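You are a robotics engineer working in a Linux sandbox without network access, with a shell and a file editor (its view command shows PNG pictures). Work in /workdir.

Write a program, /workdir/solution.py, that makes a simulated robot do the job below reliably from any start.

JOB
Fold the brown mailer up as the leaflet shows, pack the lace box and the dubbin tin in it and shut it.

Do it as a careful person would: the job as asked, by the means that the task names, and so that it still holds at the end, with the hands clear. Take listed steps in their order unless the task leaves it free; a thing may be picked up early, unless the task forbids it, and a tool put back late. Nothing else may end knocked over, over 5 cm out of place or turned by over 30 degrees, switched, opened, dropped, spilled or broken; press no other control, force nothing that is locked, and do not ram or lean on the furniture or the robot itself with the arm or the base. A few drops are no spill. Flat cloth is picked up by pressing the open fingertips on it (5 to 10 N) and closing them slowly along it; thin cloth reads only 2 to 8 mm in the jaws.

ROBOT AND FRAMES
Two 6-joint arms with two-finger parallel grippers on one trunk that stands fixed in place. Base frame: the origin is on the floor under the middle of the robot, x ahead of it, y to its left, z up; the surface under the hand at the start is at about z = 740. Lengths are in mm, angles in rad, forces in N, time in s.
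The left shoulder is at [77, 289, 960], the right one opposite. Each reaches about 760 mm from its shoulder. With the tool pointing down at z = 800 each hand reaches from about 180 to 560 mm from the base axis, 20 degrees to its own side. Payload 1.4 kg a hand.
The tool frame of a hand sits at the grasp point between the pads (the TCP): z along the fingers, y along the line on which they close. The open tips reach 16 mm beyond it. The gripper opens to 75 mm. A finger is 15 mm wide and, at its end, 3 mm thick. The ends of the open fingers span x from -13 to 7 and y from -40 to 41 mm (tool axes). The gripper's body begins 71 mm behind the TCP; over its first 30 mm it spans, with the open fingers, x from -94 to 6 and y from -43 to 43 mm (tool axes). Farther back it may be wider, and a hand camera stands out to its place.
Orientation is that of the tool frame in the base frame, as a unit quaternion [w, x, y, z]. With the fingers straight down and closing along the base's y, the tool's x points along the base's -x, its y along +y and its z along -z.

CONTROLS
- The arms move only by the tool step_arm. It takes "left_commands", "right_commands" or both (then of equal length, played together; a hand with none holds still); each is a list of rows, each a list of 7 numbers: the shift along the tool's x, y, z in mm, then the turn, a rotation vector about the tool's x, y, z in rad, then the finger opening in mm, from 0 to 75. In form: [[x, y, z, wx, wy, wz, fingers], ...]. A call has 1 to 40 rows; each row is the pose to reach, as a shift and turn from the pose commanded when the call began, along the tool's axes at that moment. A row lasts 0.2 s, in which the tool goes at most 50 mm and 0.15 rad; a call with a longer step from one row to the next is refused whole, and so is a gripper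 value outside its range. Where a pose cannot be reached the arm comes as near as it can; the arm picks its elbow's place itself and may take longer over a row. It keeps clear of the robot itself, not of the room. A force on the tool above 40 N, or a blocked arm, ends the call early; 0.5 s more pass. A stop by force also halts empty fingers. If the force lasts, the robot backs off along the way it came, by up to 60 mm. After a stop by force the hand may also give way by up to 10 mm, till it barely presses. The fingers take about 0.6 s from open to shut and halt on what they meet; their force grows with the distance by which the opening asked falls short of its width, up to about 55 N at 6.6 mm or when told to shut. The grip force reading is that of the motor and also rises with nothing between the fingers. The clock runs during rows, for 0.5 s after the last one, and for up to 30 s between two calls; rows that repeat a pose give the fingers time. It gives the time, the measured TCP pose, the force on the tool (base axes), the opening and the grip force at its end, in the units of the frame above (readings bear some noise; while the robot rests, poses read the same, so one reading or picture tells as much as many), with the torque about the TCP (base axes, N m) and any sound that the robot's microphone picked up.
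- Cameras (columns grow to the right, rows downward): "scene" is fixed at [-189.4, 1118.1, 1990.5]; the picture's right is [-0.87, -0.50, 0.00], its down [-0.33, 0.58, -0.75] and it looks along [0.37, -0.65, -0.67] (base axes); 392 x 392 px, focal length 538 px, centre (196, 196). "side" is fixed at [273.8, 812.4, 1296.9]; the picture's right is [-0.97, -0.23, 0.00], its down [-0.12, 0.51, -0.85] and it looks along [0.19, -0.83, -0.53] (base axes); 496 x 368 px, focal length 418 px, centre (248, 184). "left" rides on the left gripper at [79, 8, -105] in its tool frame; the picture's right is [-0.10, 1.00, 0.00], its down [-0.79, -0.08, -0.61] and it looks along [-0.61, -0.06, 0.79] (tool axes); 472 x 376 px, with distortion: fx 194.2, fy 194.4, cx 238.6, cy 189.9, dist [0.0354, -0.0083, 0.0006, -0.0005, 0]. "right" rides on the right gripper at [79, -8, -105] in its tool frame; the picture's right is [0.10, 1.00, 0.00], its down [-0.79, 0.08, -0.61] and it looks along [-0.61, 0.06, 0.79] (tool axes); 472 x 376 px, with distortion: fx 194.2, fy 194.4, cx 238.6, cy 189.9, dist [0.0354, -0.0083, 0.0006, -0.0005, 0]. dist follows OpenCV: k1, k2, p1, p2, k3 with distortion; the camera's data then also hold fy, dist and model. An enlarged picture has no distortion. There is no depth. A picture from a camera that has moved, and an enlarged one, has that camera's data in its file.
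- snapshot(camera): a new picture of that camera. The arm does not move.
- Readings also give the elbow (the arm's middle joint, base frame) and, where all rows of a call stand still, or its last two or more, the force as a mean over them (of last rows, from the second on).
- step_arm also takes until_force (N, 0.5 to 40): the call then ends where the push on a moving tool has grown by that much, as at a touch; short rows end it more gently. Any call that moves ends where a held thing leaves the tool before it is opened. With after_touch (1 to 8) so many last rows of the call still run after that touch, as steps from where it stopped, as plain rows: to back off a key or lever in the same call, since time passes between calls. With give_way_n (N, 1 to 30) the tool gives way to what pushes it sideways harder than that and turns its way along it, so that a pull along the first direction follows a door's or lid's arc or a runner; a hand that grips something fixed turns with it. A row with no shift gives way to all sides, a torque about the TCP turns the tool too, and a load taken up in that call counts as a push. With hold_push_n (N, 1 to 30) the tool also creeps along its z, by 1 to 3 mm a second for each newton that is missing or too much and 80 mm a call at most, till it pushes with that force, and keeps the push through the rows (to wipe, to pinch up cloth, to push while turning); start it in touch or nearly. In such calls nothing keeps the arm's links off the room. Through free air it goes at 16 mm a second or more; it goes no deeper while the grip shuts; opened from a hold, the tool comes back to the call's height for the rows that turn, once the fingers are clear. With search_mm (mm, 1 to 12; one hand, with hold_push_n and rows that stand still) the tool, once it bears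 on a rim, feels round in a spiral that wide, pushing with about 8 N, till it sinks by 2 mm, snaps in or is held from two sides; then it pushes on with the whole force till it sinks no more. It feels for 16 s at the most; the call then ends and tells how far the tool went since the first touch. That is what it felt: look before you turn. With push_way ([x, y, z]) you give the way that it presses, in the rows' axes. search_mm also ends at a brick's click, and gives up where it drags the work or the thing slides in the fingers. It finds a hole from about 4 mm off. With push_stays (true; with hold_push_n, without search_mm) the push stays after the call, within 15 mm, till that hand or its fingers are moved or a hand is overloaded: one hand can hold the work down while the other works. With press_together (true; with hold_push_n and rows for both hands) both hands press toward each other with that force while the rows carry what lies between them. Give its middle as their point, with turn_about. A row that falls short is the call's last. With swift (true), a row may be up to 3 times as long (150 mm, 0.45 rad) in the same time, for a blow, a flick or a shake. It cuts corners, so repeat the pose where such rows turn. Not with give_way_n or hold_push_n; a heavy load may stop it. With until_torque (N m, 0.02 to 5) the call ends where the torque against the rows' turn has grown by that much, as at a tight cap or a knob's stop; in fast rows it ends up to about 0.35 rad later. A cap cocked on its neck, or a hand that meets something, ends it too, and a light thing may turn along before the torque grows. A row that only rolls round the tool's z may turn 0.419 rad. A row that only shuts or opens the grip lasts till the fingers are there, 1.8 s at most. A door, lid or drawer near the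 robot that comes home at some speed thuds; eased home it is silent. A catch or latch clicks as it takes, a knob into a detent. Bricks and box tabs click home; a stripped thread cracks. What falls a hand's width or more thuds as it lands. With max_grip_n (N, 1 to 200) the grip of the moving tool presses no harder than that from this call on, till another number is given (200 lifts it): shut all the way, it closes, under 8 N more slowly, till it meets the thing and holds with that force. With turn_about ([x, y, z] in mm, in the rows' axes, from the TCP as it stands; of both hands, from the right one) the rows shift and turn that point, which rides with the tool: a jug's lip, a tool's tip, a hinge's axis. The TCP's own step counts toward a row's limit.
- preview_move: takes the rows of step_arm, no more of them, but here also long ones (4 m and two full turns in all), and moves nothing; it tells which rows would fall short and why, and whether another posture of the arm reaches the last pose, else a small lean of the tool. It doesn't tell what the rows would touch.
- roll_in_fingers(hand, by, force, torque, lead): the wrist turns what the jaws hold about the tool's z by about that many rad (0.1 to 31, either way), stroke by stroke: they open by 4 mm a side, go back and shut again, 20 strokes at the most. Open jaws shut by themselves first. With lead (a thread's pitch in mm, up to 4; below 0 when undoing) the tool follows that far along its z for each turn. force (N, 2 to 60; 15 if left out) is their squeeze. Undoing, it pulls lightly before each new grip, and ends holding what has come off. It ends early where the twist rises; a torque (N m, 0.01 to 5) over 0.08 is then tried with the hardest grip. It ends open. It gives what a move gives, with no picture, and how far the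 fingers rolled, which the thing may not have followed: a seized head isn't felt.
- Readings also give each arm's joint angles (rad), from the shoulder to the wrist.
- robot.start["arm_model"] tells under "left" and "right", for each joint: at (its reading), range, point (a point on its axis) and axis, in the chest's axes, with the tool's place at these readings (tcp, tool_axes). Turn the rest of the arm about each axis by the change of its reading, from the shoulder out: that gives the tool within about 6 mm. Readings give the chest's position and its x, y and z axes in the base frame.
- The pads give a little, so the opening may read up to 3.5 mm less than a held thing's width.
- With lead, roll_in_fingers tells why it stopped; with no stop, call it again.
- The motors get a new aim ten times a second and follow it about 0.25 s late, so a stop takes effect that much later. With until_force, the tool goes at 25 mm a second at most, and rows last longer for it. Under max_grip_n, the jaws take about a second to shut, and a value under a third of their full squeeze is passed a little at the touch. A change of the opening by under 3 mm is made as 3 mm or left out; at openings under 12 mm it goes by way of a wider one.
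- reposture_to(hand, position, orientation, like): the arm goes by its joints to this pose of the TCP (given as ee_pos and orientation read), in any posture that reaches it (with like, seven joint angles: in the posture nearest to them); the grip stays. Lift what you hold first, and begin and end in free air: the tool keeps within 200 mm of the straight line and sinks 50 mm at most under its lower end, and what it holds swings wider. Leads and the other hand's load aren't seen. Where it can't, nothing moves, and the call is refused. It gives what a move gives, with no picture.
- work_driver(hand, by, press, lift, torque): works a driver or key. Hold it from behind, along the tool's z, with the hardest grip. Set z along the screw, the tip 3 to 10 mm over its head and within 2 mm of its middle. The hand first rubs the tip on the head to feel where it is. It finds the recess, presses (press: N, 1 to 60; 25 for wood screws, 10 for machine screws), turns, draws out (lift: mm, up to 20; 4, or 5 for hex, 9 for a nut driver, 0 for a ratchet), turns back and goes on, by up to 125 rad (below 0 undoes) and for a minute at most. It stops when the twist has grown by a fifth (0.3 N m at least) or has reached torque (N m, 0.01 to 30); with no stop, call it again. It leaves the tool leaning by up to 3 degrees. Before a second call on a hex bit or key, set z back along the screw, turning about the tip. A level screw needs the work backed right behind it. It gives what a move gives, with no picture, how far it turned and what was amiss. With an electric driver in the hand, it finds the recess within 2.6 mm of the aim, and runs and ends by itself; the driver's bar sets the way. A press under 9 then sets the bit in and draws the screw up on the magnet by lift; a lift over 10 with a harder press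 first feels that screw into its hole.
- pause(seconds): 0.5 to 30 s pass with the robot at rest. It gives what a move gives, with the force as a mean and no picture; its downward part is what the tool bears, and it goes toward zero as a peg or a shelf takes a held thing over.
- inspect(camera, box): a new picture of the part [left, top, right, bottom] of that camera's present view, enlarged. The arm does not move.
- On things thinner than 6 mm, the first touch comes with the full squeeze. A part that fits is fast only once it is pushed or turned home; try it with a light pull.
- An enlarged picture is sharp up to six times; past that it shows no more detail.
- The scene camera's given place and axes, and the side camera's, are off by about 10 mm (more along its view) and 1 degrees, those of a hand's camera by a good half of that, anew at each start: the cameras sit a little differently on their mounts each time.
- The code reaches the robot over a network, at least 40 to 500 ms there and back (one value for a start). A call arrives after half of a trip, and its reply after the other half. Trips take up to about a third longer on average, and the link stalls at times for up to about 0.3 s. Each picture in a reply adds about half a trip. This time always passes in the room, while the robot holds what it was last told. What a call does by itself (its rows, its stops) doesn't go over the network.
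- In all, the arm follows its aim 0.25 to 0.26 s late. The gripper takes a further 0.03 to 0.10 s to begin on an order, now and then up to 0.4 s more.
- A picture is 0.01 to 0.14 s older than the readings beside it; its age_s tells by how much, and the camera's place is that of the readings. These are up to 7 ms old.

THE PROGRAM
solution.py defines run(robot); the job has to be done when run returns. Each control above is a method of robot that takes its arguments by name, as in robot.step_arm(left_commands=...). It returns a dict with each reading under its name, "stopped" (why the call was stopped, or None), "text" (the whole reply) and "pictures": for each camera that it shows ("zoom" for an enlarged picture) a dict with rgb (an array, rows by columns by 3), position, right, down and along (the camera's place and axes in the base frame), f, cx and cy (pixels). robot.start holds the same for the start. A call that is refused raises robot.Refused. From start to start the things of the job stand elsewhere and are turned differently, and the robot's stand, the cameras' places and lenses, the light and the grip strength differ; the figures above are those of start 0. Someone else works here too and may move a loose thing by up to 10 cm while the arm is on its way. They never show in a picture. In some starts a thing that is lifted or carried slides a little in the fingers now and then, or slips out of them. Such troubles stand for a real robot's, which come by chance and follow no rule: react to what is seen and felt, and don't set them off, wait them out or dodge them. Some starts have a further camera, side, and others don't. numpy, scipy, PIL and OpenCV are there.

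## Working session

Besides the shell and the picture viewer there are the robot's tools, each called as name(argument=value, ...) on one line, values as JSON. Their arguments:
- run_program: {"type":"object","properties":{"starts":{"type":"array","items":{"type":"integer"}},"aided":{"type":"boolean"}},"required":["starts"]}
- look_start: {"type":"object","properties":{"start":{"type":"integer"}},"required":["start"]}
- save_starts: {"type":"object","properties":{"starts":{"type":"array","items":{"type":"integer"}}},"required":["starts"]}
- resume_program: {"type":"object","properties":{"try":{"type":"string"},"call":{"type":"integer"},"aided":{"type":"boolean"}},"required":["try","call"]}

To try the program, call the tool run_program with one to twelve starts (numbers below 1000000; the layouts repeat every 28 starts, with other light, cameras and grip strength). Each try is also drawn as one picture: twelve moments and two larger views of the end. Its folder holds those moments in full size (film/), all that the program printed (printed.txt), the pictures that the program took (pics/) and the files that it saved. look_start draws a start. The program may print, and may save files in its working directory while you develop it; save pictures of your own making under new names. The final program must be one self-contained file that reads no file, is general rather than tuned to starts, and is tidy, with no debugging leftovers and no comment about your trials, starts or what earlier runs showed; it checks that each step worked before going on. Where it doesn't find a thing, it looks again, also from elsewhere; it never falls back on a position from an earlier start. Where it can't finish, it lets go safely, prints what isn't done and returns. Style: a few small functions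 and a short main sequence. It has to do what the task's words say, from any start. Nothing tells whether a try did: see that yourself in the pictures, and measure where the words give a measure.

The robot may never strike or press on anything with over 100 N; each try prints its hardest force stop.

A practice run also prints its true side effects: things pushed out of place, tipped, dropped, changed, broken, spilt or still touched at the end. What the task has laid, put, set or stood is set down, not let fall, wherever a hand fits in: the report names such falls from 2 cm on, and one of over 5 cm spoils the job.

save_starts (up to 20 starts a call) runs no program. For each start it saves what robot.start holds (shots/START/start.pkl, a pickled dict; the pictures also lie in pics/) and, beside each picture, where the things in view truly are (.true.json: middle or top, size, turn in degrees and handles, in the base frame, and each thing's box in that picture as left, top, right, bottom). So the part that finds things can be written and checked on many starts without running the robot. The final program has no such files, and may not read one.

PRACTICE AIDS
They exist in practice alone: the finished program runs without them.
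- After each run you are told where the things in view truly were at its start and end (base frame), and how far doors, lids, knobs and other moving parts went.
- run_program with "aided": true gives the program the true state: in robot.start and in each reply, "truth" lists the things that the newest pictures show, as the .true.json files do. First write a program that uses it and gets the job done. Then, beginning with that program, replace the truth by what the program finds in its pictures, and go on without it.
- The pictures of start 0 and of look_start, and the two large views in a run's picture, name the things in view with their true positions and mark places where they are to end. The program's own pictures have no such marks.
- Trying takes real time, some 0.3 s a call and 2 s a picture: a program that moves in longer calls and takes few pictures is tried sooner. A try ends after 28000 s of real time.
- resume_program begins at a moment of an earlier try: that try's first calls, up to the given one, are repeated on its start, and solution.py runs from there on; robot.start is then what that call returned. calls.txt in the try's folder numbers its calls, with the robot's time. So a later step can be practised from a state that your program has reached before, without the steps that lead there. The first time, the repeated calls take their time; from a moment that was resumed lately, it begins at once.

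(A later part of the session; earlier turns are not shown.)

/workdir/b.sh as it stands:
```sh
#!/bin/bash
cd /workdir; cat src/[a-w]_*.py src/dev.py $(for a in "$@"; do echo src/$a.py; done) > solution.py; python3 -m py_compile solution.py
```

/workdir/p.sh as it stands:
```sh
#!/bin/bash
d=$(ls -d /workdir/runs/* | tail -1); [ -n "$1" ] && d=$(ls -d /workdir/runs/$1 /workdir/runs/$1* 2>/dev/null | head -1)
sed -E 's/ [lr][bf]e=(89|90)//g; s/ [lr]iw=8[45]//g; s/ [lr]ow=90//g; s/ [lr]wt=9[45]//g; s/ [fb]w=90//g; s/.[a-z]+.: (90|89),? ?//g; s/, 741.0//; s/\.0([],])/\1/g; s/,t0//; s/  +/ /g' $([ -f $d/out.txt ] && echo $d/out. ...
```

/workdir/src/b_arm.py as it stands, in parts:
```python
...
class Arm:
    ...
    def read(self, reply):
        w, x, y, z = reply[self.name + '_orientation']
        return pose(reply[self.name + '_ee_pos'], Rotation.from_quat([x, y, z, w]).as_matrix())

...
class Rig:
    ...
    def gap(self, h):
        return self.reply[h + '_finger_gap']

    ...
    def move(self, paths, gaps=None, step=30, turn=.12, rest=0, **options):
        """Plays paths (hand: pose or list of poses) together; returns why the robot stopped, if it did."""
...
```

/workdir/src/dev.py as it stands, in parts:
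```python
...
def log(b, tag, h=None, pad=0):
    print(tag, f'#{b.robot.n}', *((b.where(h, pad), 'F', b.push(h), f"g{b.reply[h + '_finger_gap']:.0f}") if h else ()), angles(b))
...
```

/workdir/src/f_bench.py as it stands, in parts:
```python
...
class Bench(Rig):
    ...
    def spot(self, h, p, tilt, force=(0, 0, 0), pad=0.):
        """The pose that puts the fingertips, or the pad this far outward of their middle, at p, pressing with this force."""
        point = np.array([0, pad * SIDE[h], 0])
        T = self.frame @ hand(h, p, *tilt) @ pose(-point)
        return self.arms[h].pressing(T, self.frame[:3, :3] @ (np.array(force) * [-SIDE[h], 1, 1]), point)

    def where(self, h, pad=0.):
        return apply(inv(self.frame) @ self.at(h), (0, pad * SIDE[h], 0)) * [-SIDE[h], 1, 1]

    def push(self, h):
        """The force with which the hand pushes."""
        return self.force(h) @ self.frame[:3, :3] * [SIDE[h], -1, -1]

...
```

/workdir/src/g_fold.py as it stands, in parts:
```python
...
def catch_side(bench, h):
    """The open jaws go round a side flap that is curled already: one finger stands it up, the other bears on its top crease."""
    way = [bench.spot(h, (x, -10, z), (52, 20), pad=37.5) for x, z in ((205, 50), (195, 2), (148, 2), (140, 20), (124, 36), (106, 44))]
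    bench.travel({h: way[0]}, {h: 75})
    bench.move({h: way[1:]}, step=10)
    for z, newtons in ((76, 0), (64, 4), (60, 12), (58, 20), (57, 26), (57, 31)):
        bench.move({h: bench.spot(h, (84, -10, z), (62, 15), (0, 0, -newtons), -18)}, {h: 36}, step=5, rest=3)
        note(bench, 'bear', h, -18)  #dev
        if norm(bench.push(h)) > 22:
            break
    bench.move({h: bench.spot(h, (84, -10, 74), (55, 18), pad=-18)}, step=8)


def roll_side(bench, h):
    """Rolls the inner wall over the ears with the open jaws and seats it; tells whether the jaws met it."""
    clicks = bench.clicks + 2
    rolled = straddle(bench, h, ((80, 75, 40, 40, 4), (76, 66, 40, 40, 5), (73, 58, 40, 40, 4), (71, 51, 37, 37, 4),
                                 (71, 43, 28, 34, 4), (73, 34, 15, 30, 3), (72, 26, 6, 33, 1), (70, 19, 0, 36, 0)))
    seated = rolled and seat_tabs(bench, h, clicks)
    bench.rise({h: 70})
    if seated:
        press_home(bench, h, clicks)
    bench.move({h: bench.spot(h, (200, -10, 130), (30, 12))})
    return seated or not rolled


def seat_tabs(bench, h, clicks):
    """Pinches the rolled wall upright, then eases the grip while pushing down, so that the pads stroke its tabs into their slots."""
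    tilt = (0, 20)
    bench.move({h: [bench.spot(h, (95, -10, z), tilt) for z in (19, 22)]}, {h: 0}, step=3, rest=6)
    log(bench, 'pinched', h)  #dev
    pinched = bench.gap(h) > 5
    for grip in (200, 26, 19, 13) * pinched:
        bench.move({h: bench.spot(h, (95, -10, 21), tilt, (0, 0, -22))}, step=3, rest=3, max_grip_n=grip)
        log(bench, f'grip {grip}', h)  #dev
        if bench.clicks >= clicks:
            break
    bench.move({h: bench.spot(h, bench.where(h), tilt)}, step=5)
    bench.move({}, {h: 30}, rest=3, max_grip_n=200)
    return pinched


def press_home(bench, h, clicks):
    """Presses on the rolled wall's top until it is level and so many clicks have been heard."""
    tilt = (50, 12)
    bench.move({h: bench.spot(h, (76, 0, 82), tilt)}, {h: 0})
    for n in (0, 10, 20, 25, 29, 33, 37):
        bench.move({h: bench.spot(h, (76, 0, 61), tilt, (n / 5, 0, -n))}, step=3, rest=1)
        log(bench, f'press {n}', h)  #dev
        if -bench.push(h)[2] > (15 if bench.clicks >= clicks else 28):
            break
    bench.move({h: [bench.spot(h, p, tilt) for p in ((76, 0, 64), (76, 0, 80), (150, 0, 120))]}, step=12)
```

```bash
cd /workdir; python3 - <<'P'
s=open('src/g_fold.py').read()
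a=s.index('def seat_tabs'); b=s.index('def press_home')
s=s[:a]+'''def seat_tabs(bench, h, clicks):
    """Pinches the rolled wall upright, then eases the grip while pushing down, so that the pads stroke its tabs into their slots."""
    def bear(newtons, grip):
        bench.move({h: bench.spot(h, (95, -10, 21), (0, 20), (0, 0, -newtons))}, step=3, rest=3, max_grip_n=grip)
        log(bench, f'grip {grip} {newtons:.0f}', h)  #dev

    bench.move({h: [bench.spot(h, (95, -10, z), (0, 20)) for z in (19, 22)]}, {h: 0}, step=3, rest=6)
    log(bench, 'pinched', h)  #dev
    met, down = bench.gap(h) > 5, 22
    for newtons, grips in ((26, (26, 19)), (33, (34, 28, 22, 16))):
        if met and bench.clicks < clicks:
            bear(down, 200)
            down += np.clip(newtons + bench.push(h)[2], 0, 12)
            for grip in grips:
                if bench.clicks < clicks:
                    bear(down, grip)
    bench.move({h: bench.spot(h, bench.where(h), (0, 20))}, step=5)
    bench.move({}, {h: 30}, rest=3, max_grip_n=200)
    return met


'''+s[b:]
a=s.index('    for z, newtons in ((76, 0), (64, 4)'); b=s.index('def roll_side')
s=s[:a]+'''    bench.move({h: bench.spot(h, (84, -10, 76), (55, 18), pad=-18)}, {h: 36}, step=5, rest=3)


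'''+s[b:]
s=s.replace("one finger stands it up, the other bears on its top crease.","one finger stands it up, the other comes over its top.")
open('src/g_fold.py','w').write(s)
P
./b.sh x_res; sed -n '/^def catch_side/,/^def roll_side/p' src/g_fold.py
```

```text
def catch_side(bench, h):
    """The open jaws go round a side flap that is curled already: one finger stands it up, the other comes over its top."""
    way = [bench.spot(h, (x, -10, z), (52, 20), pad=37.5) for x, z in ((205, 50), (195, 2), (148, 2), (140, 20), (124, 36), (106, 44))]
    bench.travel({h: way[0]}, {h: 75})
    bench.move({h: way[1:]}, step=10)
    bench.move({h: bench.spot(h, (84, -10, 76), (55, 18), pad=-18)}, {h: 36}, step=5, rest=3)


def roll_side(bench, h):
```

resume_program(try="065_start0", call=413, aided=true)

```text
start 0: the program ran to its end; ended at 872 s after 66 calls; force stops 0; side effects: none; picture: runs/070_start0/film.png
truly, at the start (base frame, mm): brown mailer middle [411.0, -49.0, 741.0], turned -98.0 degrees; lace box middle [647.0, -268.0, 748.0], turned -96.0 degrees; brown mailer inside top [415.0, -50.0, 743.0], turned -98.0 degrees; dubbin tin middle [428.0, 370.0, 749.0], turned 167.0 degrees; brown mailer left front ear middle [340.0, 84.0, 741.0], turned to -0.0 degrees (shut 90.0, open 0.0); brown mailer left wall top middle [435.0, 114.0, 741.0], turned to 0.0 degrees (shut 90.0, open 0.0); brown mailer left outer wall middle [430.0, 80.0, 741.0], turned to -0.0 degrees (shut 90.0, open 0.0); brown mailer left inner wall middle [440.0, 148.0, 741.0], turned to 0.0 degrees (shut 90.0, open 0.0); brown mailer front wall middle [322.0, -36.0, 741.0], turned to 0.0 degrees (shut 90.0, open 0.0); brown mailer left back ear middle [517.0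, 58.0, 741.0], turned to 0.0 degrees (shut 90.0, open 0.0); brown mailer back wall middle [501.0, -62.0, 741.0], turned to -0.0 degrees (shut 90.0, open 0.0); brown mailer right front ear middle [305.0, -156.0, 741.0], turned to -0.0 degrees (shut 90.0, open 0.0); brown mailer right inner wall middle [382.0, -246.0, 741.0], turned to 0.0 degrees (shut 90.0, open 0.0); brown mailer left lid wing middle [605.0, 34.0, 741.0], turned to 0.0 degrees (shut 90.0, open 0.0); brown mailer right outer wall middle [392.0, -178.0, 741.0], turned to -0.0 degrees (shut 90.0, open 0.0); brown mailer right wall top middle [387.0, -212.0, 741.0], turned to 0.0 degrees (shut 90.0, open 0.0)
truly, at the end (base frame, mm): brown mailer middle [373.0, 7.0, 741.0], turned -92.0 degrees; lace box middle [355.0, -463.0, 748.0], turned 180.0 degrees; brown mailer inside top [377.0, 7.0, 743.0], turned -92.0 degrees; dubbin tin middle [392.0, 447.0, 749.0], turned 167.0 degrees; brown mailer right inner wall middle [370.0, -115.0, 805.0], turned to 68.7 degrees (shut 90.0, open 0.0); brown mailer right wall top middle [369.0, -141.0, 785.0], turned to 39.2 degrees (shut 90.0, open 0.0); brown mailer left inner wall middle [379.0, 206.0, 742.0], turned to -0.0 degrees (shut 90.0, open 0.0); brown mailer right outer wall middle [370.0, -116.0, 762.0], turned to 39.7 degrees (shut 90.0, open 0.0); brown mailer right front ear middle [338.0, -90.0, 772.0], turned to 84.8 degrees (shut 90.0, open 0.0); brown mailer left wall top middle [378.0, 172.0, 742.0], turned to -0.1 degrees (shut 90.0, open 0.0); brown mailer right lid wing middle [463.0, -106.0, 853.0], turned to 1.4 degrees (shut 90.0, open 0.0); brown mailer left front ear middle [343.0, 104.0, 772.0], turned to 86.2 degrees (shut 90.0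, open 0.0); brown mailer left lid wing middle [469.0, 115.0, 853.0], turned to 0.0 degrees (shut 90.0, open 0.0); brown mailer right back ear middle [404.0, -92.0, 772.0], turned to 84.0 degrees (shut 90.0, open 0.0); brown mailer left outer wall middle [377.0, 137.0, 742.0], turned to 0.2 degrees (shut 90.0, open 0.0); brown mailer left back ear middle [409.0, 103.0, 772.0], turned to 85.1 degrees (shut 90.0, open 0.0)
truly, parts that move: brown mailer left front ear turns from 90 (shut) to 0 (open) degrees: -0 at the start, -0 to 86.2 on the way, 86.2 at the end; brown mailer left wall top turns from 90 (shut) to 0 (open) degrees: 0 at the start, -0.1 to 0 on the way, -0.1 at the end; brown mailer left outer wall turns from 90 (shut) to 0 (open) degrees: -0 at the start, -0 to 0.2 on the way, 0.2 at the end; brown mailer left inner wall turns from 90 (shut) to 0 (open) degrees: 0 at the start, 0 to 0 on the way, -0 at the end; brown mailer front wall turns from 90 (shut) to 0 (open) degrees: 0 at the start, 0 to 89.7 on the way, 89.2 at the end; brown mailer left back ear turns from 90 (shut) to 0 (open) degrees: 0 at the start, 0 to 85.1 on the way, 85.1 at the end; brown mailer back wall turns from 90 (shut) to 0 (open) degrees: -0 at the start, -0 to 92.3 on the way, 88.6 at the end; brown mailer right front ear turns from 90 (shut) to 0 (open) degrees: -0 at the start, -0 to 90 on the way, 84.8 at the end
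   shows right outer [ 495 1419  577]
end #479 M[373.0, 7.0, 741.0],-92.0,t0 lbe=85 lfe=86 rbe=84 rfe=85 riw=69 rlw=1 row=40 rwt=39
END lac[355.0, -463.0, 748.0],180.0,t0 inM[470.3  -1.6   5. ] dub[392.0, 447.0, 749.0],167.0,t0 inM[-440.4    3.6    6. ]
```

```bash
cd /workdir; ./p.sh | tail -36 | sed -E 's/M\[[^]]*\],-?[0-9]+//; s/ [lr]lw=[0-9-]+//g'
```

```text
 survey [370.8 18.7] -90.5 [('lid', -45), ('right outer', 45)] 0.02 #416  lbe=85 lfe=86 rbe=84 rfe=86 riw=65 row=47 rwt=39
nudge #428 [ 72.5 -58.8 45.9] F [ 0.3 1.2 -0.8] g0  bw=86 l=-40 lbe=85 lfe=86 rbe=84 rfe=86 riw=65 row=47 rwt=39
nudged #429 [171.9 -89.2 108.6] F [-0.3 -0.7 1.1] g0  bw=86 l=-40 lbe=85 lfe=86 rbe=84 rfe=86 riw=65 row=47 rwt=39
nudge #431 [122.6 104.2 124.2] F [ 0.3 -3.1 -0.5] g0  bw=92 l=-24 lbe=85 lfe=86 rbe=88 rfe=86 riw=65 rwt=39
nudged #432 [189.4 135.5 133.4] F [-0.3 2. 0.4] g0  l=-32 lbe=85 lfe=86 rbe=87 rfe=86 riw=65 row=47
jaw 80 75 lag[-6.9 5.5 11.4] #438 [ 81.5 -12.3 72. ] F [-1.6 -0.2 2.6] g40  bw=89 fw=89 lbe=85 lfe=86 riw=65 row=78 rwt=39
jaw 76 66 lag[-6.9 5.5 11.4] #439 [ 77.3 -12. 65. ] F [-1.1 1.1 0.1] g40  bw=89 fw=89 lbe=85 lfe=86 riw=65 row=82 rwt=39
jaw 73 58 lag[-5.1 4.8 7.5] #442 [73.1 -8.8 58.3] F [-1.3 -0.2 -1.5] g40  bw=89 fw=89 lbe=85 lfe=86 riw=70 row=88 rwt=42
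jaw 71 51 lag[-6.6 4.9 7.3] #444 [72.1 -9.5 49.9] F [-2.7 0.9 -2.1] g36  bw=89 fw=89 lbe=85 lfe=86 riw=79 rwt=49
jaw 71 43 lag[-6.6 4.9 7.3] #445 [72.3 -9.8 42.6] F [-2. 0.1 -1.3] g34  bw=89 fw=89 lbe=85 lfe=86 rwt=53
jaw 73 34 lag[-7.2 5.1 5.6] #447 [73.1 -9.1 35.5] F [-1.6 -0. -1.7] g29  bw=89 fw=89 lbe=85 lfe=86 riw=92 rwt=56
jaw 72 26 lag[-2.9 0.2 1.2] #450 [69.4 -7. 26.9] F [ 1. -1.3 -1.4] g33  bw=89 fw=89 lbe=85 lfe=86 riw=94 row=88 rwt=56
jaw 70 19 lag[ 1.8 -3.8 -1.5] #453 [67.8 -7.9 19.2] F [ 0.6 -1.1 -0.6] g36  bw=89 fw=89 lbe=85 lfe=86 riw=97 row=88 rwt=57
pinched #454 [98. -9.1 18.3] F [-0.9 -1.2 6.9] g8  bw=89 fw=89 lbe=85 lfe=86 riw=115 rwt=64
grip 200 22 #455 [97.1 -8.8 18.8] F [ -1.2 1.6 -23.7] g8  bw=89 fw=89 lbe=85 lfe=86 riw=116 rwt=64
grip 26 24 #456 [97.7 -8.8 18.2] F [ -1.9 0.7 -25.6] g9  bw=89 fw=89 lbe=85 lfe=86 riw=115 rwt=65
grip 19 24 #457 [96.4 -9.2 17.2] F [ -0.3 0.3 -18.7] g9  bw=89 fw=89 lbe=85 lfe=86 riw=114 rwt=66
grip 200 24 #458 [97.4 -8.7 17.2] F [ -1.2 0.6 -22.2] g8  bw=89 fw=89 lbe=85 lfe=86 riw=114 rwt=66
grip 34 35 #459 [100.3 -12.3 13.4] F [ -0.5 -0.1 -26. ] g9  bw=89 fw=89 lbe=85 lfe=86 riw=114 rwt=66
grip 28 35 #460 [100.9 -13.7 12.1] F [ -0.4 1.6 -25.6] g9  bw=89 fw=89 lbe=85 lfe=86 riw=114 rwt=66
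grip 22 35 #461 [ 99.2 -11.5 13. ] F [ 0.8 -0.3 -25.2] g9  bw=89 fw=89 lbe=85 lfe=86 riw=112 rwt=68
grip 16 35 #462 [ 98.3 -10.6 11.1] F [ 0.6 -1.1 -18.6] g9  bw=89 fw=89 lbe=85 lfe=86 riw=111 rwt=69
press 0 #467 [76.4 0.2 61.3] F [ 0.5 0.1 -0.3] g0  bw=89 fw=89 l=-33 lbe=85 lfe=86 rbe=85 rfe=87 riw=77 row=43 rwt=42
press 10 #468 [78.2 0.6 57.2] F [ 0.5 -1.2 -6.9] g0  bw=89 fw=89 lbe=85 lfe=86 rbe=85 rfe=87 riw=81 row=38 rwt=43
press 20 #469 [77.8 -0.8 56.7] F [ -0.2 -0.4 -15.7] g0  bw=89 fw=89 lbe=85 lfe=86 rbe=86 rfe=87 riw=81 row=38 rwt=43
press 25 #470 [78.7 -1.9 56.1] F [ -0.2 0.1 -21.1] g0  bw=89 fw=89 lbe=85 lfe=86 rbe=86 rfe=87 riw=81 row=38 rwt=43
press 29 #471 [78.3 -2.2 56.6] F [ 0.4 -1.4 -23.4] g0  bw=89 fw=89 lbe=85 lfe=86 rbe=87 rfe=87 riw=81 row=38 rwt=43
press 33 #472 [79.5 -2.3 54.4] F [ 1.1 -2.1 -23.9] g0  bw=89 fw=89 lbe=85 lfe=86 rbe=87 rfe=87 riw=81 row=38 rwt=43
press 37 #473 [79.7 -2.9 53.1] F [ 0.6 -1.9 -27.6] g0  bw=89 fw=89 lbe=85 lfe=86 rbe=87 rfe=87 riw=81 row=38 rwt=43
met True 0
 survey [369.5 17.2] -90.7 [('lid', -36)] 0.02 #479  lbe=85 lfe=86 rbe=84 rfe=85 riw=69 row=40 rwt=39
 shows right outer [ 495 1419 577]
end #479  lbe=85 lfe=86 rbe=84 rfe=85 riw=69 row=40 rwt=39
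END lac[355, -463, 748],180 inM[470.3 -1.6 5. ] dub[392, 447, 749],167,t0 inM[-440.4 3.6 6. ]
```

```bash
cd /workdir; for s in 0 3 21 27; do echo "== $s"; ./p.sh 065_start$s | grep -E '^(jaw|side up|pinched.*(rwt|lwt))' | sed -E 's/M\[[^]]*\],-?[0-9]+//; s/ [lr][bf]e=[0-9-]+//g; s/ [lr]lw=[0-9-]+//g; s/ l=[0-9-]+//; s/lag\[[^]]*\]//' | cut -c1-120 | head -12; done
```

```text
== 0
side up #375 [127. -9.3 87.1] F [-1. -0.4 0.3] g40  bw=79 fw=89 riw=21 row=66 rwt=7
jaw 100 85  #377 [99.2 -9.8 84.7] F [-1. 0.5 0.4] g40  bw=79 fw=89 riw=18 row=86 rwt=5
jaw 88 82  #378 [ 89.4 -10.8 81.3] F [-2.9 1.1 -1.7] g40  bw=79 fw=89 riw=22 rwt=10
jaw 80 75  #379 [ 80.7 -10.6 74.1] F [-2.9 0.1 -4.8] g40  bw=79 fw=89 riw=30 rwt=32
jaw 76 66  #380 [76.3 -9.9 66.2] F [-2.6 0.2 -5.4] g40  bw=79 fw=89 riw=30 rwt=59
jaw 73 58  #383 [72.1 -7.9 59.5] F [ 1.4 -0.9 -4.2] g40  bw=80 fw=89 riw=34 row=89 rwt=74
jaw 71 51  #385 [70. -8.1 52.7] F [ 0.3 -0.6 -4.9] g37  bw=81 fw=89 riw=50 rwt=72
jaw 71 43  #386 [69.5 -8.5 42.9] F [-0.6 -1. -3.4] g33  bw=81 fw=89 riw=69 rwt=70
jaw 73 34  #387 [71.2 -9.7 33.7] F [ 1.2 0.1 -1.7] g28  bw=81 fw=89 riw=81 row=88 rwt=70
jaw 72 26  #390 [72.2 -8.9 25.6] F [ 2.6 -0.6 1. ] g34  bw=81 fw=89 riw=87 row=89 rwt=69
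jaw 70 19  #391 [71.6 -9.8 19.4] F [ 0.4 0.5 -1.6] g36  bw=81 fw=89 riw=91 row=89 rwt=68
pinched #392 [ 95.8 -10.6 17.9] F [-0.8 0.1 7.9] g8  bw=82 fw=89 riw=111 rwt=69
== 3
side up #311 [127. -7.3 87.5] F [-0.3 0.4 -0.5] g40  bw=88 fw=91 riw=23 row=65 rwt=7
jaw 100 85  #313 [100.3 -8.6 84.3] F [-1.1 -1.6 1.3] g40  bw=88 fw=91 riw=19 row=85 rwt=5
jaw 88 82  #316 [ 89.3 -11.3 80.9] F [-2.4 2. -0.8] g40  bw=88 fw=91 riw=23 rwt=9
jaw 80 75  #317 [ 80.3 -10.2 75.3] F [-3. 1.3 -5.3] g40  bw=88 fw=91 riw=32 rwt=29
jaw 76 66  #318 [76.2 -9.9 66. ] F [-2.4 0.5 -4.4] g40  bw=88 fw=91 riw=31 rwt=57
jaw 73 58  #320 [72.1 -8.2 59.4] F [-0.2 -0.3 -3. ] g40  bw=88 fw=91 riw=30 rwt=75
jaw 71 51  #323 [70.8 -8.8 50.4] F [-0.9 -1.2 -2.7] g37  bw=88 fw=91 riw=28 rwt=92
jaw 71 43  #324 [69.5 -9.8 42.2] F [-0.2 -0.1 -3.6] g32  bw=88 fw=91 riw=38 rwt=99
jaw 73 34  #327 [71.3 -7.6 34.1] F [ 2. -1.4 -1.3] g29  bw=88 fw=91 riw=50 rwt=99
jaw 72 26  #328 [70.3 -8.2 26.3] F [ 0.2 0.5 -2. ] g33  bw=88 fw=91 riw=52 rwt=98
jaw 70 19  #331 [69.4 -8.7 19.6] F [ 1.9 -1.6 0.5] g36  bw=88 fw=91 riw=58 row=89 rwt=98
pinched #332 [ 96.3 -11.5 18.4] F [-0.8 1. 6.2] g8  bw=87 fw=89 riw=104 rwt=76
== 21
side up #317 [127.7 -10.3 87.4] F [-0.4 0.3 -0.4] g40  bw=86 fw=88 riw=23 row=65 rwt=7
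jaw 100 85  #319 [100.5 -11.2 84.5] F [-1.2 1.3 -0.5] g40  bw=86 fw=88 riw=20 row=84 rwt=5
jaw 88 82  #320 [ 88.6 -11.6 81.2] F [-3. 0.2 -1.6] g40  bw=86 fw=88 riw=24 rwt=9
jaw 80 75  #321 [ 80.2 -10.7 76. ] F [-2.6 0.4 -5.3] g40  bw=86 fw=88 riw=33 rwt=28
jaw 76 66  #322 [ 75.4 -10.2 66.7] F [-2.4 -0.4 -4.5] g40  bw=86 fw=88 riw=32 rwt=55
jaw 73 58  #324 [ 72. -10.2 58. ] F [-0. 0.5 -4.4] g40  bw=86 fw=88 riw=30 rwt=77
jaw 71 51  #325 [ 69.5 -11.5 52. ] F [-0.2 2.5 -3. ] g37  bw=86 fw=88 riw=29 rwt=87
jaw 71 43  #326 [ 69.7 -10.9 43.2] F [-0.5 0.5 -2.8] g32  bw=86 fw=88 riw=35 rwt=99
jaw 73 34  #329 [70.8 -8.1 34.6] F [ 1.4 -1.4 -1.3] g31  bw=86 fw=88 riw=46 rwt=99
jaw 72 26  #332 [70.8 -8.4 26.6] F [ 2.2 -1.6 -2.5] g31  bw=86 fw=88 riw=56 rwt=99
jaw 70 19  #333 [ 71.2 -10.3 17.8] F [-0.9 0.3 -2.2] g36  bw=86 fw=88 riw=58 rwt=99
pinched #334 [ 97.2 -12.5 17.6] F [-0.8 0.9 9. ] g8  bw=86 fw=87 riw=110 rwt=70
== 27
side up #320 [126.9 -10.6 86.3] F [-0.7 0.6 0.5] g40  bw=82 fw=89 riw=20 row=66 rwt=6
jaw 100 85  #321 [99.5 -9.8 83.4] F [-0.7 0.7 -0.6] g40  bw=82 fw=89 riw=18 row=85 rwt=5
jaw 88 82  #324 [ 88.8 -10.6 79.9] F [-2.6 1. -0.7] g40  bw=82 fw=89 riw=22 rwt=11
jaw 80 75  #325 [ 81.4 -10.1 73.9] F [-4.6 0.3 -4.5] g40  bw=82 fw=89 riw=29 rwt=32
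jaw 76 66  #326 [76.6 -9.7 66.6] F [-3.1 0.3 -5.5] g40  bw=82 fw=89 riw=29 rwt=61
jaw 73 58  #329 [71.5 -8.4 59.7] F [-0.5 -0.8 -4.3] g40  bw=83 fw=89 riw=32 rwt=73
jaw 71 51  #330 [69.8 -9.6 51.3] F [ 0.6 0.2 -3.6] g37  bw=84 fw=89 riw=34 rwt=86
jaw 71 43  #331 [69.5 -9.9 43.4] F [ 0.6 0.1 -2.6] g32  bw=84 fw=89 riw=48 rwt=90
jaw 73 34  #333 [70.8 -9.8 34.4] F [ 2.2 0.2 -1. ] g29  bw=85 fw=89 riw=55 row=89 rwt=93
jaw 72 26  #336 [71. -8.2 26. ] F [ 1.5 -0. -2. ] g34  bw=85 fw=89 riw=59 row=89
jaw 70 19  #337 [69.6 -8.9 17.8] F [ 0.5 0.1 -0.1] g36  bw=85 fw=89 riw=61 row=89 rwt=96
pinched #338 [ 94.3 -11.5 17.3] F [ 0.9 -0.6 8.6] g8  bw=85 fw=87 riw=110 rwt=70
```

```bash
cd /workdir; ./b.sh x_all; cat src/x_all.py; cp -r src old/src_071
```

```text
def main(robot, G):
    b = G['rig'] = Bench(robot)
    for step in STEPS:
        print('==', step.__name__, robot.n, round(b.reply['time']), f'cpu {time.process_time():.0f}'); step(b)
    print('END', robot.n, round(b.reply['time']), things(b))
```

run_program(starts=[4,6,7,10,11,12,13,14,18,19,20,23], aided=true)

```text
start 4: the program ran to its end; ended at 1095 s after 656 calls; force stops 0; side effects: none; picture: runs/071_start4/film.png
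truly, at the start (base frame, mm): brown mailer middle [352.0, 96.0, 741.0], turned -56.0 degrees; lace box middle [472.0, -184.0, 748.0], turned -105.0 degrees; brown mailer inside top [355.0, 98.0, 743.0], turned -56.0 degrees; dubbin tin middle [340.0, 409.0, 749.0], turned -47.0 degrees; brown mailer left back ear middle [359.0, 246.0, 741.0], turned to 0.0 degrees (shut 90.0, open 0.0); brown mailer left outer wall middle [280.0, 204.0, 741.0], turned to -0.0 degrees (shut 90.0, open 0.0); brown mailer left wall top middle [260.0, 233.0, 741.0], turned to 0.0 degrees (shut 90.0, open 0.0); brown mailer left inner wall middle [241.0, 261.0, 741.0], turned to 0.0 degrees (shut 90.0, open 0.0); brown mailer left front ear middle [211.0, 147.0, 741.0], turned to -0.0 degrees (shut 90.0, open 0.0); brown mailer left lid wing middle [440.0, 288.0, 741.0], turned to 0.0 degrees (shut 90.0, open 0.0); brown mailer back wall middle [427.0, 147.0, 741.0], turned to -0.0 degrees (shut 90.0, open 0.0); brown mailer lid middle [501.0, 196.0, 741.0], turned to -0.0 degrees (shut 90.0, open 0.0); brown mailer front wall middle [277.0, 46.0, 741.0], turned to 0.0 degrees (shut 90.0, open 0.0); brown mailer tuck flap middle [572.0, 244.0, 741.0], turned to -0.0 degrees (shut 90.0, open 0.0); brown mailer right back ear middle [494.0, 45.0, 741.0], turned to 0.0 degrees (shut 90.0, open 0.0); brown mailer right outer wall middle [425.0, -12.0, 741.0], turned to -0.0 degrees (shut 90.0, open 0.0)
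truly, at the end (base frame, mm): brown mailer middle [375.0, -6.0, 741.0], turned -88.0 degrees; lace box middle [383.0, -30.0, 751.0], turned -88.0 degrees; brown mailer inside top [379.0, -6.0, 743.0], turned -88.0 degrees; dubbin tin middle [376.0, 44.0, 752.0], turned 164.0 degrees; brown mailer left wall top middle [371.0, 89.0, 804.0], turned to 93.8 degrees (shut 90.0, open 0.0); brown mailer right wall top middle [378.0, -101.0, 804.0], turned to 93.9 degrees (shut 90.0, open 0.0); brown mailer left front ear middle [338.0, 88.0, 772.0], turned to 89.5 degrees (shut 90.0, open 0.0); brown mailer left outer wall middle [371.0, 92.0, 773.0], turned to 89.6 degrees (shut 90.0, open 0.0); brown mailer right front ear middle [345.0, -102.0, 772.0], turned to 89.5 degrees (shut 90.0, open 0.0); brown mailer right outer wall middle [378.0, -105.0, 773.0], turned to 89.6 degrees (shut 90.0, open 0.0); brown mailer left inner wall middle [371.0, 85.0, 773.0], turned to 85.5 degrees (shut 90.0, open 0.0); brown mailer left lid wing middle [372.0, 80.0, 779.0], turned to 92.9 degrees (shut 90.0, open 0.0); brown mailer right inner wall middle [378.0, -97.0, 773.0], turned to 85.5 degrees (shut 90.0, open 0.0); brown mailer right lid wing middle [378.0, -92.0, 779.0], turned to 92.5 degrees (shut 90.0, open 0.0); brown mailer left back ear middle [403.0, 90.0, 771.0], turned to 89.5 degrees (shut 90.0, open 0.0); brown mailer right back ear middle [410.0, -100.0, 771.0], turned to 89.5 degrees (shut 90.0, open 0.0)
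truly, parts that move: brown mailer left back ear turns from 90 (shut) to 0 (open) degrees: 0 at the start, -62.4 to 147 on the way, 89.5 at the end; brown mailer left outer wall turns from 90 (shut) to 0 (open) degrees: -0 at the start, -0 to 90.4 on the way, 89.6 at the end; brown mailer left wall top turns from 90 (shut) to 0 (open) degrees: 0 at the start, -0.4 to 98.9 on the way, 93.8 at the end; brown mailer left inner wall turns from 90 (shut) to 0 (open) degrees: 0 at the start, -0.1 to 104.6 on the way, 85.5 at the end; brown mailer left front ear turns from 90 (shut) to 0 (open) degrees: -0 at the start, -65.1 to 152 on the way, 89.5 at the end; brown mailer left lid wing turns from 90 (shut) to 0 (open) degrees: 0 at the start, -6 to 160.5 on the way, 92.9 at the end; brown mailer back wall turns from 90 (shut) to 0 (open) degrees: -0 at the start, -0 to 156.1 on the way, 91.2 at the end; brown mailer lid turns from 90 (shut) to 0 (open) degrees: -0 at the start, -61.4 to 91.1 on the way, 91.1 at the end
off #652 [-19.1 -61.1 143.2] F [0.2 0.3 0.3] g70 M[375.0, -6.0, 741.0],-88.0,t0 bw=91 fw=89 l=91 lbe=90 lfe=90 liw=86 llw=93 low=90 lwt=94 rlw=92 rwt=
  survey [376.7  -8.9] -89.0 [('lid', 89), ('tuck', 87)] 0.04 #656 M[375.0, -6.0, 741.0],-88.0,t0 lbe=90 lfe=90 liw=86 llw=93 low=90 lwt=94 rbe=90 rfe
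END 656 1095 lac[383.0, -30.0, 751.0],-88.0,t0 inM[24.3  7.2  8. ] dub[376.0, 44.0, 752.0],164.0,t0 inM[-49.9   2.7   9. ]

start 6: the program ran to its end; ended at 1257 s after 739 calls; force stops 0; side effects: none; picture: runs/071_start6/film.png
truly, at the start (base frame, mm): brown mailer middle [428.0, 200.0, 741.0], turned -63.0 degrees; lace box middle [443.0, -226.0, 748.0], turned -121.0 degrees; brown mailer inside top [431.0, 202.0, 743.0], turned -63.0 degrees; dubbin tin middle [463.0, 590.0, 749.0], turned 93.0 degrees; brown mailer left inner wall middle [336.0, 377.0, 741.0], turned to -0.0 degrees (shut 90.0, open 0.0); brown mailer left wall top middle [352.0, 346.0, 741.0], turned to -0.0 degrees (shut 90.0, open 0.0); brown mailer left outer wall middle [368.0, 316.0, 741.0], turned to -0.0 degrees (shut 90.0, open 0.0); brown mailer left back ear middle [451.0, 349.0, 741.0], turned to 0.0 degrees (shut 90.0, open 0.0); brown mailer left front ear middle [293.0, 267.0, 741.0], turned to -0.0 degrees (shut 90.0, open 0.0)
truly, at the end (base frame, mm): brown mailer middle [370.0, -20.0, 741.0], turned -89.0 degrees; lace box middle [377.0, -45.0, 751.0], turned -89.0 degrees; dubbin tin middle [370.0, 32.0, 752.0], turned 65.0 degrees; brown mailer left wall top middle [368.0, 75.0, 804.0], turned to 94.1 degrees (shut 90.0, open 0.0); brown mailer right wall top middle [373.0, -115.0, 804.0], turned to 92.9 degrees (shut 90.0, open 0.0); brown mailer left front ear middle [335.0, 74.0, 772.0], turned to 89.5 degrees (shut 90.0, open 0.0); brown mailer left outer wall middle [368.0, 78.0, 773.0], turned to 89.6 degrees (shut 90.0, open 0.0); brown mailer right front ear middle [340.0, -116.0, 772.0], turned to 89.5 degrees (shut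 90.0, open 0.0); brown mailer right outer wall middle [373.0, -119.0, 773.0], turned to 89.6 degrees (shut 90.0, open 0.0); brown mailer left lid wing middle [369.0, 66.0, 779.0], turned to 91.0 degrees (shut 90.0, open 0.0); brown mailer left inner wall middle [368.0, 71.0, 773.0], turned to 85.3 degrees (shut 90.0, open 0.0); brown mailer right inner wall middle [373.0, -112.0, 773.0], turned to 86.4 degrees (shut 90.0, open 0.0); brown mailer right lid wing middle [373.0, -106.0, 779.0], turned to 92.7 degrees (shut 90.0, open 0.0); brown mailer left back ear middle [400.0, 76.0, 771.0], turned to 89.5 degrees (shut 90.0, open 0.0); brown mailer right back ear middle [405.0, -115.0, 771.0], turned to 89.5 degrees (shut 90.0, open 0.0); brown mailer lid middle [371.0, -20.0, 802.0], turned to 91.1 degrees (shut 90.0, open 0.0)
truly, parts that move: brown mailer left inner wall turns from 90 (shut) to 0 (open) degrees: -0 at the start, -0.3 to 110.1 on the way, 85.3 at the end; brown mailer left wall top turns from 90 (shut) to 0 (open) degrees: -0 at the start, -1 to 98.8 on the way, 94.1 at the end; brown mailer left outer wall turns from 90 (shut) to 0 (open) degrees: -0 at the start, -0 to 90.4 on the way, 89.6 at the end; brown mailer left back ear turns from 90 (shut) to 0 (open) degrees: 0 at the start, -71.2 to 147.3 on the way, 89.5 at the end; brown mailer left front ear turns from 90 (shut) to 0 (open) degrees: -0 at the start, -70.2 to 152.5 on the way, 89.5 at the end; brown mailer front wall turns from 90 (shut) to 0 (open) degrees: 0 at the start, 0 to 158.5 on the way, 89.2 at the end; brown mailer back wall turns from 90 (shut) to 0 (open) degrees: -0 at the start, -0 to 158.9 on the way, 91.2 at the end; brown mailer right front ear turns from 90 (shut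) to 0 (open) degrees: -0 at the start, -70.2 to 152.3 on the way, 89.5 at the end
off #735 [-18.1 -61.3 143.1] F [-0.5  0.   1.4] g70 M[370.0, -20.0, 741.0],-89.0,t0 bw=91 fw=89 l=91 lbe=90 lfe=90 liw=85 llw=91 low=90 lwt=94 rlw=93 
  survey [375.9 -16.4] -87.7 [('lid', 117), ('tuck', 59)] 0.03 #739 M[370.0, -20.0, 741.0],-89.0,t0 lbe=90 lfe=90 liw=85 llw=91 low=90 lwt=94 rbe=90 r
END 739 1257 lac[377.0, -45.0, 751.0],-89.0,t0 inM[25.1  6.6  8. ] dub[370.0, 32.0, 752.0],65.0,t0 inM[-52.    0.9   9. ]

start 7: the program ran to its end; ended at 1064 s after 606 calls; force stops 1, the hardest at 40 N; side effects: none; picture: runs/071_start7/film.png
truly, at the start (base frame, mm): brown mailer middle [374.0, -22.0, 741.0], turned -121.0 degrees; lace box middle [360.0, -422.0, 748.0], turned -114.0 degrees; brown mailer inside top [377.0, -24.0, 743.0], turned -121.0 degrees; dubbin tin middle [326.0, 346.0, 749.0], turned 160.0 degrees; brown mailer left front ear middle [360.0, 128.0, 741.0], turned to -0.0 degrees (shut 90.0, open 0.0); brown mailer front wall middle [297.0, 25.0, 741.0], turned to 0.0 degrees (shut 90.0, open 0.0); brown mailer left outer wall middle [441.0, 89.0, 741.0], turned to -0.0 degrees (shut 90.0, open 0.0); brown mailer left wall top middle [459.0, 119.0, 741.0], turned to 0.0 degrees (shut 90.0, open 0.0); brown mailer right outer wall middle [306.0, -133.0, 741.0], turned to -0.0 degrees (shut 90.0, open 0.0); brown mailer right wall top middle [288.0, -163.0, 741.0], turned to 0.0 degrees (shut 90.0, open 0.0); brown mailer right inner wall middle [270.0, -192.0, 741.0], turned to 0.0 degrees (shut 90.0, open 0.0); brown mailer left inner wall middle [477.0, 149.0, 741.0], turned to 0.0 degrees (shut 90.0, open 0.0); brown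 mailer right back ear middle [387.0, -172.0, 741.0], turned to 0.0 degrees (shut 90.0, open 0.0); brown mailer right front ear middle [235.0, -79.0, 741.0], turned to -0.0 degrees (shut 90.0, open 0.0); brown mailer left back ear middle [513.0, 36.0, 741.0], turned to 0.0 degrees (shut 90.0, open 0.0); brown mailer back wall middle [451.0, -69.0, 741.0], turned to -0.0 degrees (shut 90.0, open 0.0)
truly, at the end (base frame, mm): brown mailer middle [370.0, 16.0, 742.0], turned -89.0 degrees; lace box middle [372.0, -13.0, 752.0], turned -91.0 degrees; brown mailer inside top [374.0, 16.0, 743.0], turned -89.0 degrees; dubbin tin middle [372.0, 66.0, 752.0], turned 39.0 degrees; brown mailer left wall top middle [369.0, 111.0, 804.0], turned to 94.9 degrees (shut 90.0, open 0.0); brown mailer right wall top middle [372.0, -79.0, 804.0], turned to 93.9 degrees (shut 90.0, open 0.0); brown mailer left outer wall middle [369.0, 115.0, 773.0], turned to 89.6 degrees (shut 90.0, open 0.0); brown mailer left front ear middle [336.0, 111.0, 772.0], turned to 89.5 degrees (shut 90.0, open 0.0); brown mailer left inner wall middle [369.0, 108.0, 773.0], turned to 85.4 degrees (shut 90.0, open 0.0); brown mailer left lid wing middle [369.0, 102.0, 779.0], turned to 93.3 degrees (shut 90.0, open 0.0); brown mailer right outer wall middle [372.0, -82.0, 773.0], turned to 89.6 degrees (shut 90.0, open 0.0); brown mailer right front ear middle [339.0, -80.0, 772.0], turned to 89.5 degrees (shut 90.0, open 0.0); brown mailer left back ear middle [401.0, 112.0, 771.0], turned to 89.5 degrees (shut 90.0, open 0.0); brown mailer right inner wall middle [372.0, -75.0, 773.0], turned to 85.4 degrees (shut 90.0, open 0.0); brown mailer right lid wing middle [372.0, -69.0, 779.0], turned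 to 94.1 degrees (shut 90.0, open 0.0); brown mailer right back ear middle [404.0, -78.0, 771.0], turned to 89.5 degrees (shut 90.0, open 0.0)
truly, parts that move: brown mailer left front ear turns from 90 (shut) to 0 (open) degrees: -0 at the start, -65.6 to 152.2 on the way, 89.5 at the end; brown mailer front wall turns from 90 (shut) to 0 (open) degrees: 0 at the start, 0 to 157.1 on the way, 89.2 at the end; brown mailer left outer wall turns from 90 (shut) to 0 (open) degrees: -0 at the start, -0 to 90.4 on the way, 89.6 at the end; brown mailer left wall top turns from 90 (shut) to 0 (open) degrees: 0 at the start, 0 to 98.2 on the way, 94.9 at the end; brown mailer right outer wall turns from 90 (shut) to 0 (open) degrees: -0 at the start, -0 to 90.4 on the way, 89.6 at the end; brown mailer right wall top turns from 90 (shut) to 0 (open) degrees: 0 at the start, -0.6 to 99 on the way, 93.9 at the end; brown mailer right inner wall turns from 90 (shut) to 0 (open) degrees: 0 at the start, 0 to 111 on the way, 85.4 at the end; brown mailer left inner wall turns from 90 (shut) to 0 (open) degrees: 0 at the start, -0.1 to 110.2 on the way, 85.4 at the end
off #602 [-16.6 -59.5 140.8] F [-0.7 -0.6  0.9] g70 M[371.0, 14.0, 741.0],-89.0,t0 bw=91 fw=89 l=91 lbe=90 lfe=90 liw=85 llw=93 low=90 lwt=95 rlw=94 r
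  survey [376.    0.4] -91.2 [('lid', 89), ('tuck', 86)] 0.04 #606 M[370.0, 16.0, 742.0],-89.0,t0 lbe=90 lfe=90 liw=85 llw=93 low=90 lwt=95 rbe=90 rfe
END 606 1063 lac[372.0, -13.0, 752.0],-91.0,t0 inM[29.   1.5  9. ] dub[372.0, 66.0, 752.0],39.0,t0 inM[-50.    2.9   9. ]

start 10: the program ran to its end; ended at 1428 s after 755 calls; force stops 0; side effects: none; picture: runs/071_start10/film.png
truly, at the start (base frame, mm): brown mailer middle [352.0, -7.0, 741.0], turned -10.0 degrees; lace box middle [373.0, -262.0, 748.0], turned 90.0 degrees; brown mailer inside top [353.0, -3.0, 743.0], turned -10.0 degrees; dubbin tin middle [449.0, 437.0, 749.0], turned -158.0 degrees; brown mailer front wall middle [337.0, -96.0, 741.0], turned to 0.0 degrees (shut 90.0, open 0.0); brown mailer left front ear middle [218.0, -74.0, 741.0], turned to -0.0 degrees (shut 90.0, open 0.0); brown mailer left outer wall middle [224.0, 15.0, 741.0], turned to -0.0 degrees (shut 90.0, open 0.0); brown mailer right front ear middle [457.0, -115.0, 741.0], turned to -0.0 degrees (shut 90.0, open 0.0); brown mailer left wall top middle [190.0, 21.0, 741.0], turned to -0.0 degrees (shut 90.0, open 0.0); brown mailer left lid wing middle [273.0, 189.0, 741.0], turned to 0.0 degrees (shut 90.0, open 0.0); brown mailer right outer wall middle [481.0, -28.0, 741.0], turned to -0.0 degrees (shut 90.0, open 0.0); brown mailer back wall middle [367.0, 83.0, 741.0], turned to -0.0 degrees (shut 90.0, open 0.0); brown mailer left back ear middle [248.0, 101.0, 741.0], turned to 0.0 degrees (shut 90.0, open 0.0); brown mailer left inner wall middle [156.0, 26.0, 741.0], turned to -0.0 degrees (shut 90.0, open 0.0); brown mailer lid middle [382.0, 170.0, 741.0], turned to -0.0 degrees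 (shut 90.0, open 0.0); brown mailer right wall top middle [515.0, -34.0, 741.0], turned to 0.0 degrees (shut 90.0, open 0.0)
truly, at the end (base frame, mm): brown mailer middle [363.0, -28.0, 741.0], turned -90.0 degrees; lace box middle [371.0, -51.0, 751.0], turned 90.0 degrees; brown mailer inside top [367.0, -28.0, 743.0], turned -90.0 degrees; dubbin tin middle [366.0, 26.0, 752.0], turned 83.0 degrees; brown mailer right lid wing middle [360.0, -114.0, 822.0], turned to 92.6 degrees (shut 90.0, open 0.0); brown mailer left lid wing middle [361.0, 59.0, 822.0], turned to 91.7 degrees (shut 90.0, open 0.0); brown mailer right wall top middle [363.0, -123.0, 804.0], turned to 93.5 degrees (shut 90.0, open 0.0); brown mailer left wall top middle [363.0, 68.0, 804.0], turned to 93.4 degrees (shut 90.0, open 0.0); brown mailer right outer wall middle [363.0, -126.0, 773.0], turned to 89.6 degrees (shut 90.0, open 0.0); brown mailer right front ear middle [330.0, -123.0, 771.0], turned to 89.5 degrees (shut 90.0, open 0.0); brown mailer left outer wall middle [363.0, 71.0, 773.0], turned to 89.6 degrees (shut 90.0, open 0.0); brown mailer left front ear middle [331.0, 68.0, 771.0], turned to 89.5 degrees (shut 90.0, open 0.0); brown mailer right inner wall middle [363.0, -119.0, 773.0], turned to 85.8 degrees (shut 90.0, open 0.0); brown mailer left inner wall middle [363.0, 64.0, 773.0], turned to 85.9 degrees (shut 90.0, open 0.0); brown mailer right back ear middle [395.0, -123.0, 771.0], turned to 89.5 degrees (shut 90.0, open 0.0); brown mailer left back ear middle [395.0, 67.0, 771.0], turned to 89.5 degrees (shut 90.0, open 0.0)
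truly, parts that move: brown mailer front wall turns from 90 (shut) to 0 (open) degrees: 0 at the start, 0 to 158.6 on the way, 90.8 at the end; brown mailer left front ear turns from 90 (shut) to 0 (open) degrees: -0 at the start, -70.4 to 151.8 on the way, 89.5 at the end; brown mailer left outer wall turns from 90 (shut) to 0 (open) degrees: -0 at the start, -0 to 90.4 on the way, 89.6 at the end; brown mailer right front ear turns from 90 (shut) to 0 (open) degrees: -0 at the start, -70.4 to 151.1 on the way, 89.5 at the end; brown mailer left wall top turns from 90 (shut) to 0 (open) degrees: -0 at the start, -0.6 to 98.5 on the way, 93.4 at the end; brown mailer left lid wing turns from 90 (shut) to 0 (open) degrees: 0 at the start, -6.2 to 160.9 on the way, 91.7 at the end; brown mailer right outer wall turns from 90 (shut) to 0 (open) degrees: -0 at the start, -0 to 90.4 on the way, 89.6 at the end; brown mailer back wall turns from 90 (shut) to 0 (open) degrees: -0 at the start, -0 to 157.8 on the way, 91.1 at the end
  File "solution.py", line 21, in tries
<run_path>.Failed: the lid does not stay shut

start 11: the program ran to its end; ended at 1506 s after 860 calls; force stops 1, the hardest at 40 N; side effects: none; picture: runs/071_start11/film.png
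truly, at the start (base frame, mm): brown mailer middle [480.0, 35.0, 741.0], turned -123.0 degrees; lace box middle [475.0, -301.0, 748.0], turned -83.0 degrees; brown mailer inside top [484.0, 32.0, 743.0], turned -123.0 degrees; dubbin tin middle [478.0, 407.0, 749.0], turned 147.0 degrees; brown mailer right inner wall middle [372.0, -133.0, 741.0], turned to 0.0 degrees (shut 90.0, open 0.0); brown mailer right wall top middle [391.0, -104.0, 741.0], turned to 0.0 degrees (shut 90.0, open 0.0); brown mailer right front ear middle [340.0, -19.0, 741.0], turned to -0.0 degrees (shut 90.0, open 0.0); brown mailer right outer wall middle [410.0, -75.0, 741.0], turned to -0.0 degrees (shut 90.0, open 0.0); brown mailer front wall middle [404.0, 83.0, 741.0], turned to 0.0 degrees (shut 90.0, open 0.0); brown mailer right back ear middle [489.0, -116.0, 741.0], turned to 0.0 degrees (shut 90.0, open 0.0); brown mailer left front ear middle [471.0, 185.0, 741.0], turned to -0.0 degrees (shut 90.0, open 0.0); brown mailer back wall middle [556.0, -15.0, 741.0], turned to -0.0 degrees (shut 90.0, open 0.0); brown mailer right lid wing middle [572.0, -156.0, 741.0], turned to 0.0 degrees (shut 90.0, open 0.0); brown mailer left outer wall middle [551.0, 144.0, 741.0], turned to -0.0 degrees (shut 90.0, open 0.0); brown mailer left wall top middle [570.0, 173.0, 741.0], turned to 0.0 degrees (shut 90.0, open 0.0); brown mailer left inner wall middle [588.0, 202.0, 741.0], turned to 0.0 degrees (shut 90.0, open 0.0)
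truly, at the end (base frame, mm): brown mailer middle [382.0, -11.0, 741.0], turned -90.0 degrees; lace box middle [388.0, -37.0, 751.0], turned 89.0 degrees; dubbin tin middle [384.0, 38.0, 752.0], turned 28.0 degrees; brown mailer right wall top middle [381.0, -107.0, 804.0], turned to 93.4 degrees (shut 90.0, open 0.0); brown mailer left wall top middle [382.0, 84.0, 805.0], turned to 90.0 degrees (shut 90.0, open 0.0); brown mailer right outer wall middle [381.0, -110.0, 773.0], turned to 89.6 degrees (shut 90.0, open 0.0); brown mailer left front ear middle [349.0, 84.0, 772.0], turned to 89.5 degrees (shut 90.0, open 0.0); brown mailer left outer wall middle [382.0, 87.0, 773.0], turned to 89.6 degrees (shut 90.0, open 0.0); brown mailer left lid wing middle [383.0, 76.0, 779.0], turned to 89.1 degrees (shut 90.0, open 0.0); brown mailer right inner wall middle [381.0, -103.0, 773.0], turned to 85.9 degrees (shut 90.0, open 0.0); brown mailer right lid wing middle [382.0, -97.0, 779.0], turned to 94.3 degrees (shut 90.0, open 0.0); brown mailer left inner wall middle [382.0, 80.0, 774.0], turned to 89.4 degrees (shut 90.0, open 0.0); brown mailer left back ear middle [414.0, 84.0, 771.0], turned to 89.5 degrees (shut 90.0, open 0.0); brown mailer lid middle [382.0, -11.0, 802.0], turned to 91.1 degrees (shut 90.0, open 0.0); brown mailer front wall middle [322.0, -11.0, 773.0], turned to 89.2 degrees (shut 90.0, open 0.0); brown mailer tuck flap middle [325.0, -11.0, 772.0], turned to 88.5 degrees (shut 90.0, open 0.0)
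truly, parts that move: brown mailer right inner wall turns from 90 (shut) to 0 (open) degrees: 0 at the start, 0 to 111.4 on the way, 85.9 at the end; brown mailer right wall top turns from 90 (shut) to 0 (open) degrees: 0 at the start, -0.5 to 98.9 on the way, 93.4 at the end; brown mailer right front ear turns from 90 (shut) to 0 (open) degrees: -0 at the start, -64.8 to 152.6 on the way, 89.5 at the end; brown mailer right outer wall turns from 90 (shut) to 0 (open) degrees: -0 at the start, -0.4 to 90.4 on the way, 89.6 at the end; brown mailer front wall turns from 90 (shut) to 0 (open) degrees: 0 at the start, 0 to 156.9 on the way, 89.2 at the end; brown mailer right back ear turns from 90 (shut) to 0 (open) degrees: 0 at the start, -38.8 to 146.3 on the way, 89.5 at the end; brown mailer left front ear turns from 90 (shut) to 0 (open) degrees: -0 at the start, -64.8 to 151.3 on the way, 89.5 at the end; brown mailer back wall turns from 90 (shut) to 0 (open) degrees: -0 at the start, -0.1 to 158.4 on the way, 91.2 at the end
off #856 [-17.1 -61.2 142.1] F [ 0.2 -0.   0.6] g70 M[382.0, -11.0, 741.0],-90.0,t0 bw=91 fw=89 l=91 lbe=90 lfe=90 liw=89 llw=89 low=90 lwt=90 rlw=94 
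  survey [366.2  -2.4] -88.3 [('lid', 88), ('tuck', 86)] 0.04 #860 M[382.0, -11.0, 741.0],-90.0,t0 l=91 lbe=90 lfe=90 liw=89 llw=89 low=90 lwt=90 rfe=
END 860 1505 lac[388.0, -37.0, 751.0],89.0,t0 inM[26.  6.  8.] dub[384.0, 38.0, 752.0],28.0,t0 inM[-49.   2.   9.]

start 12: the program ran to its end; ended at 1222 s after 688 calls; force stops 0; side effects: none; picture: runs/071_start12/film.png
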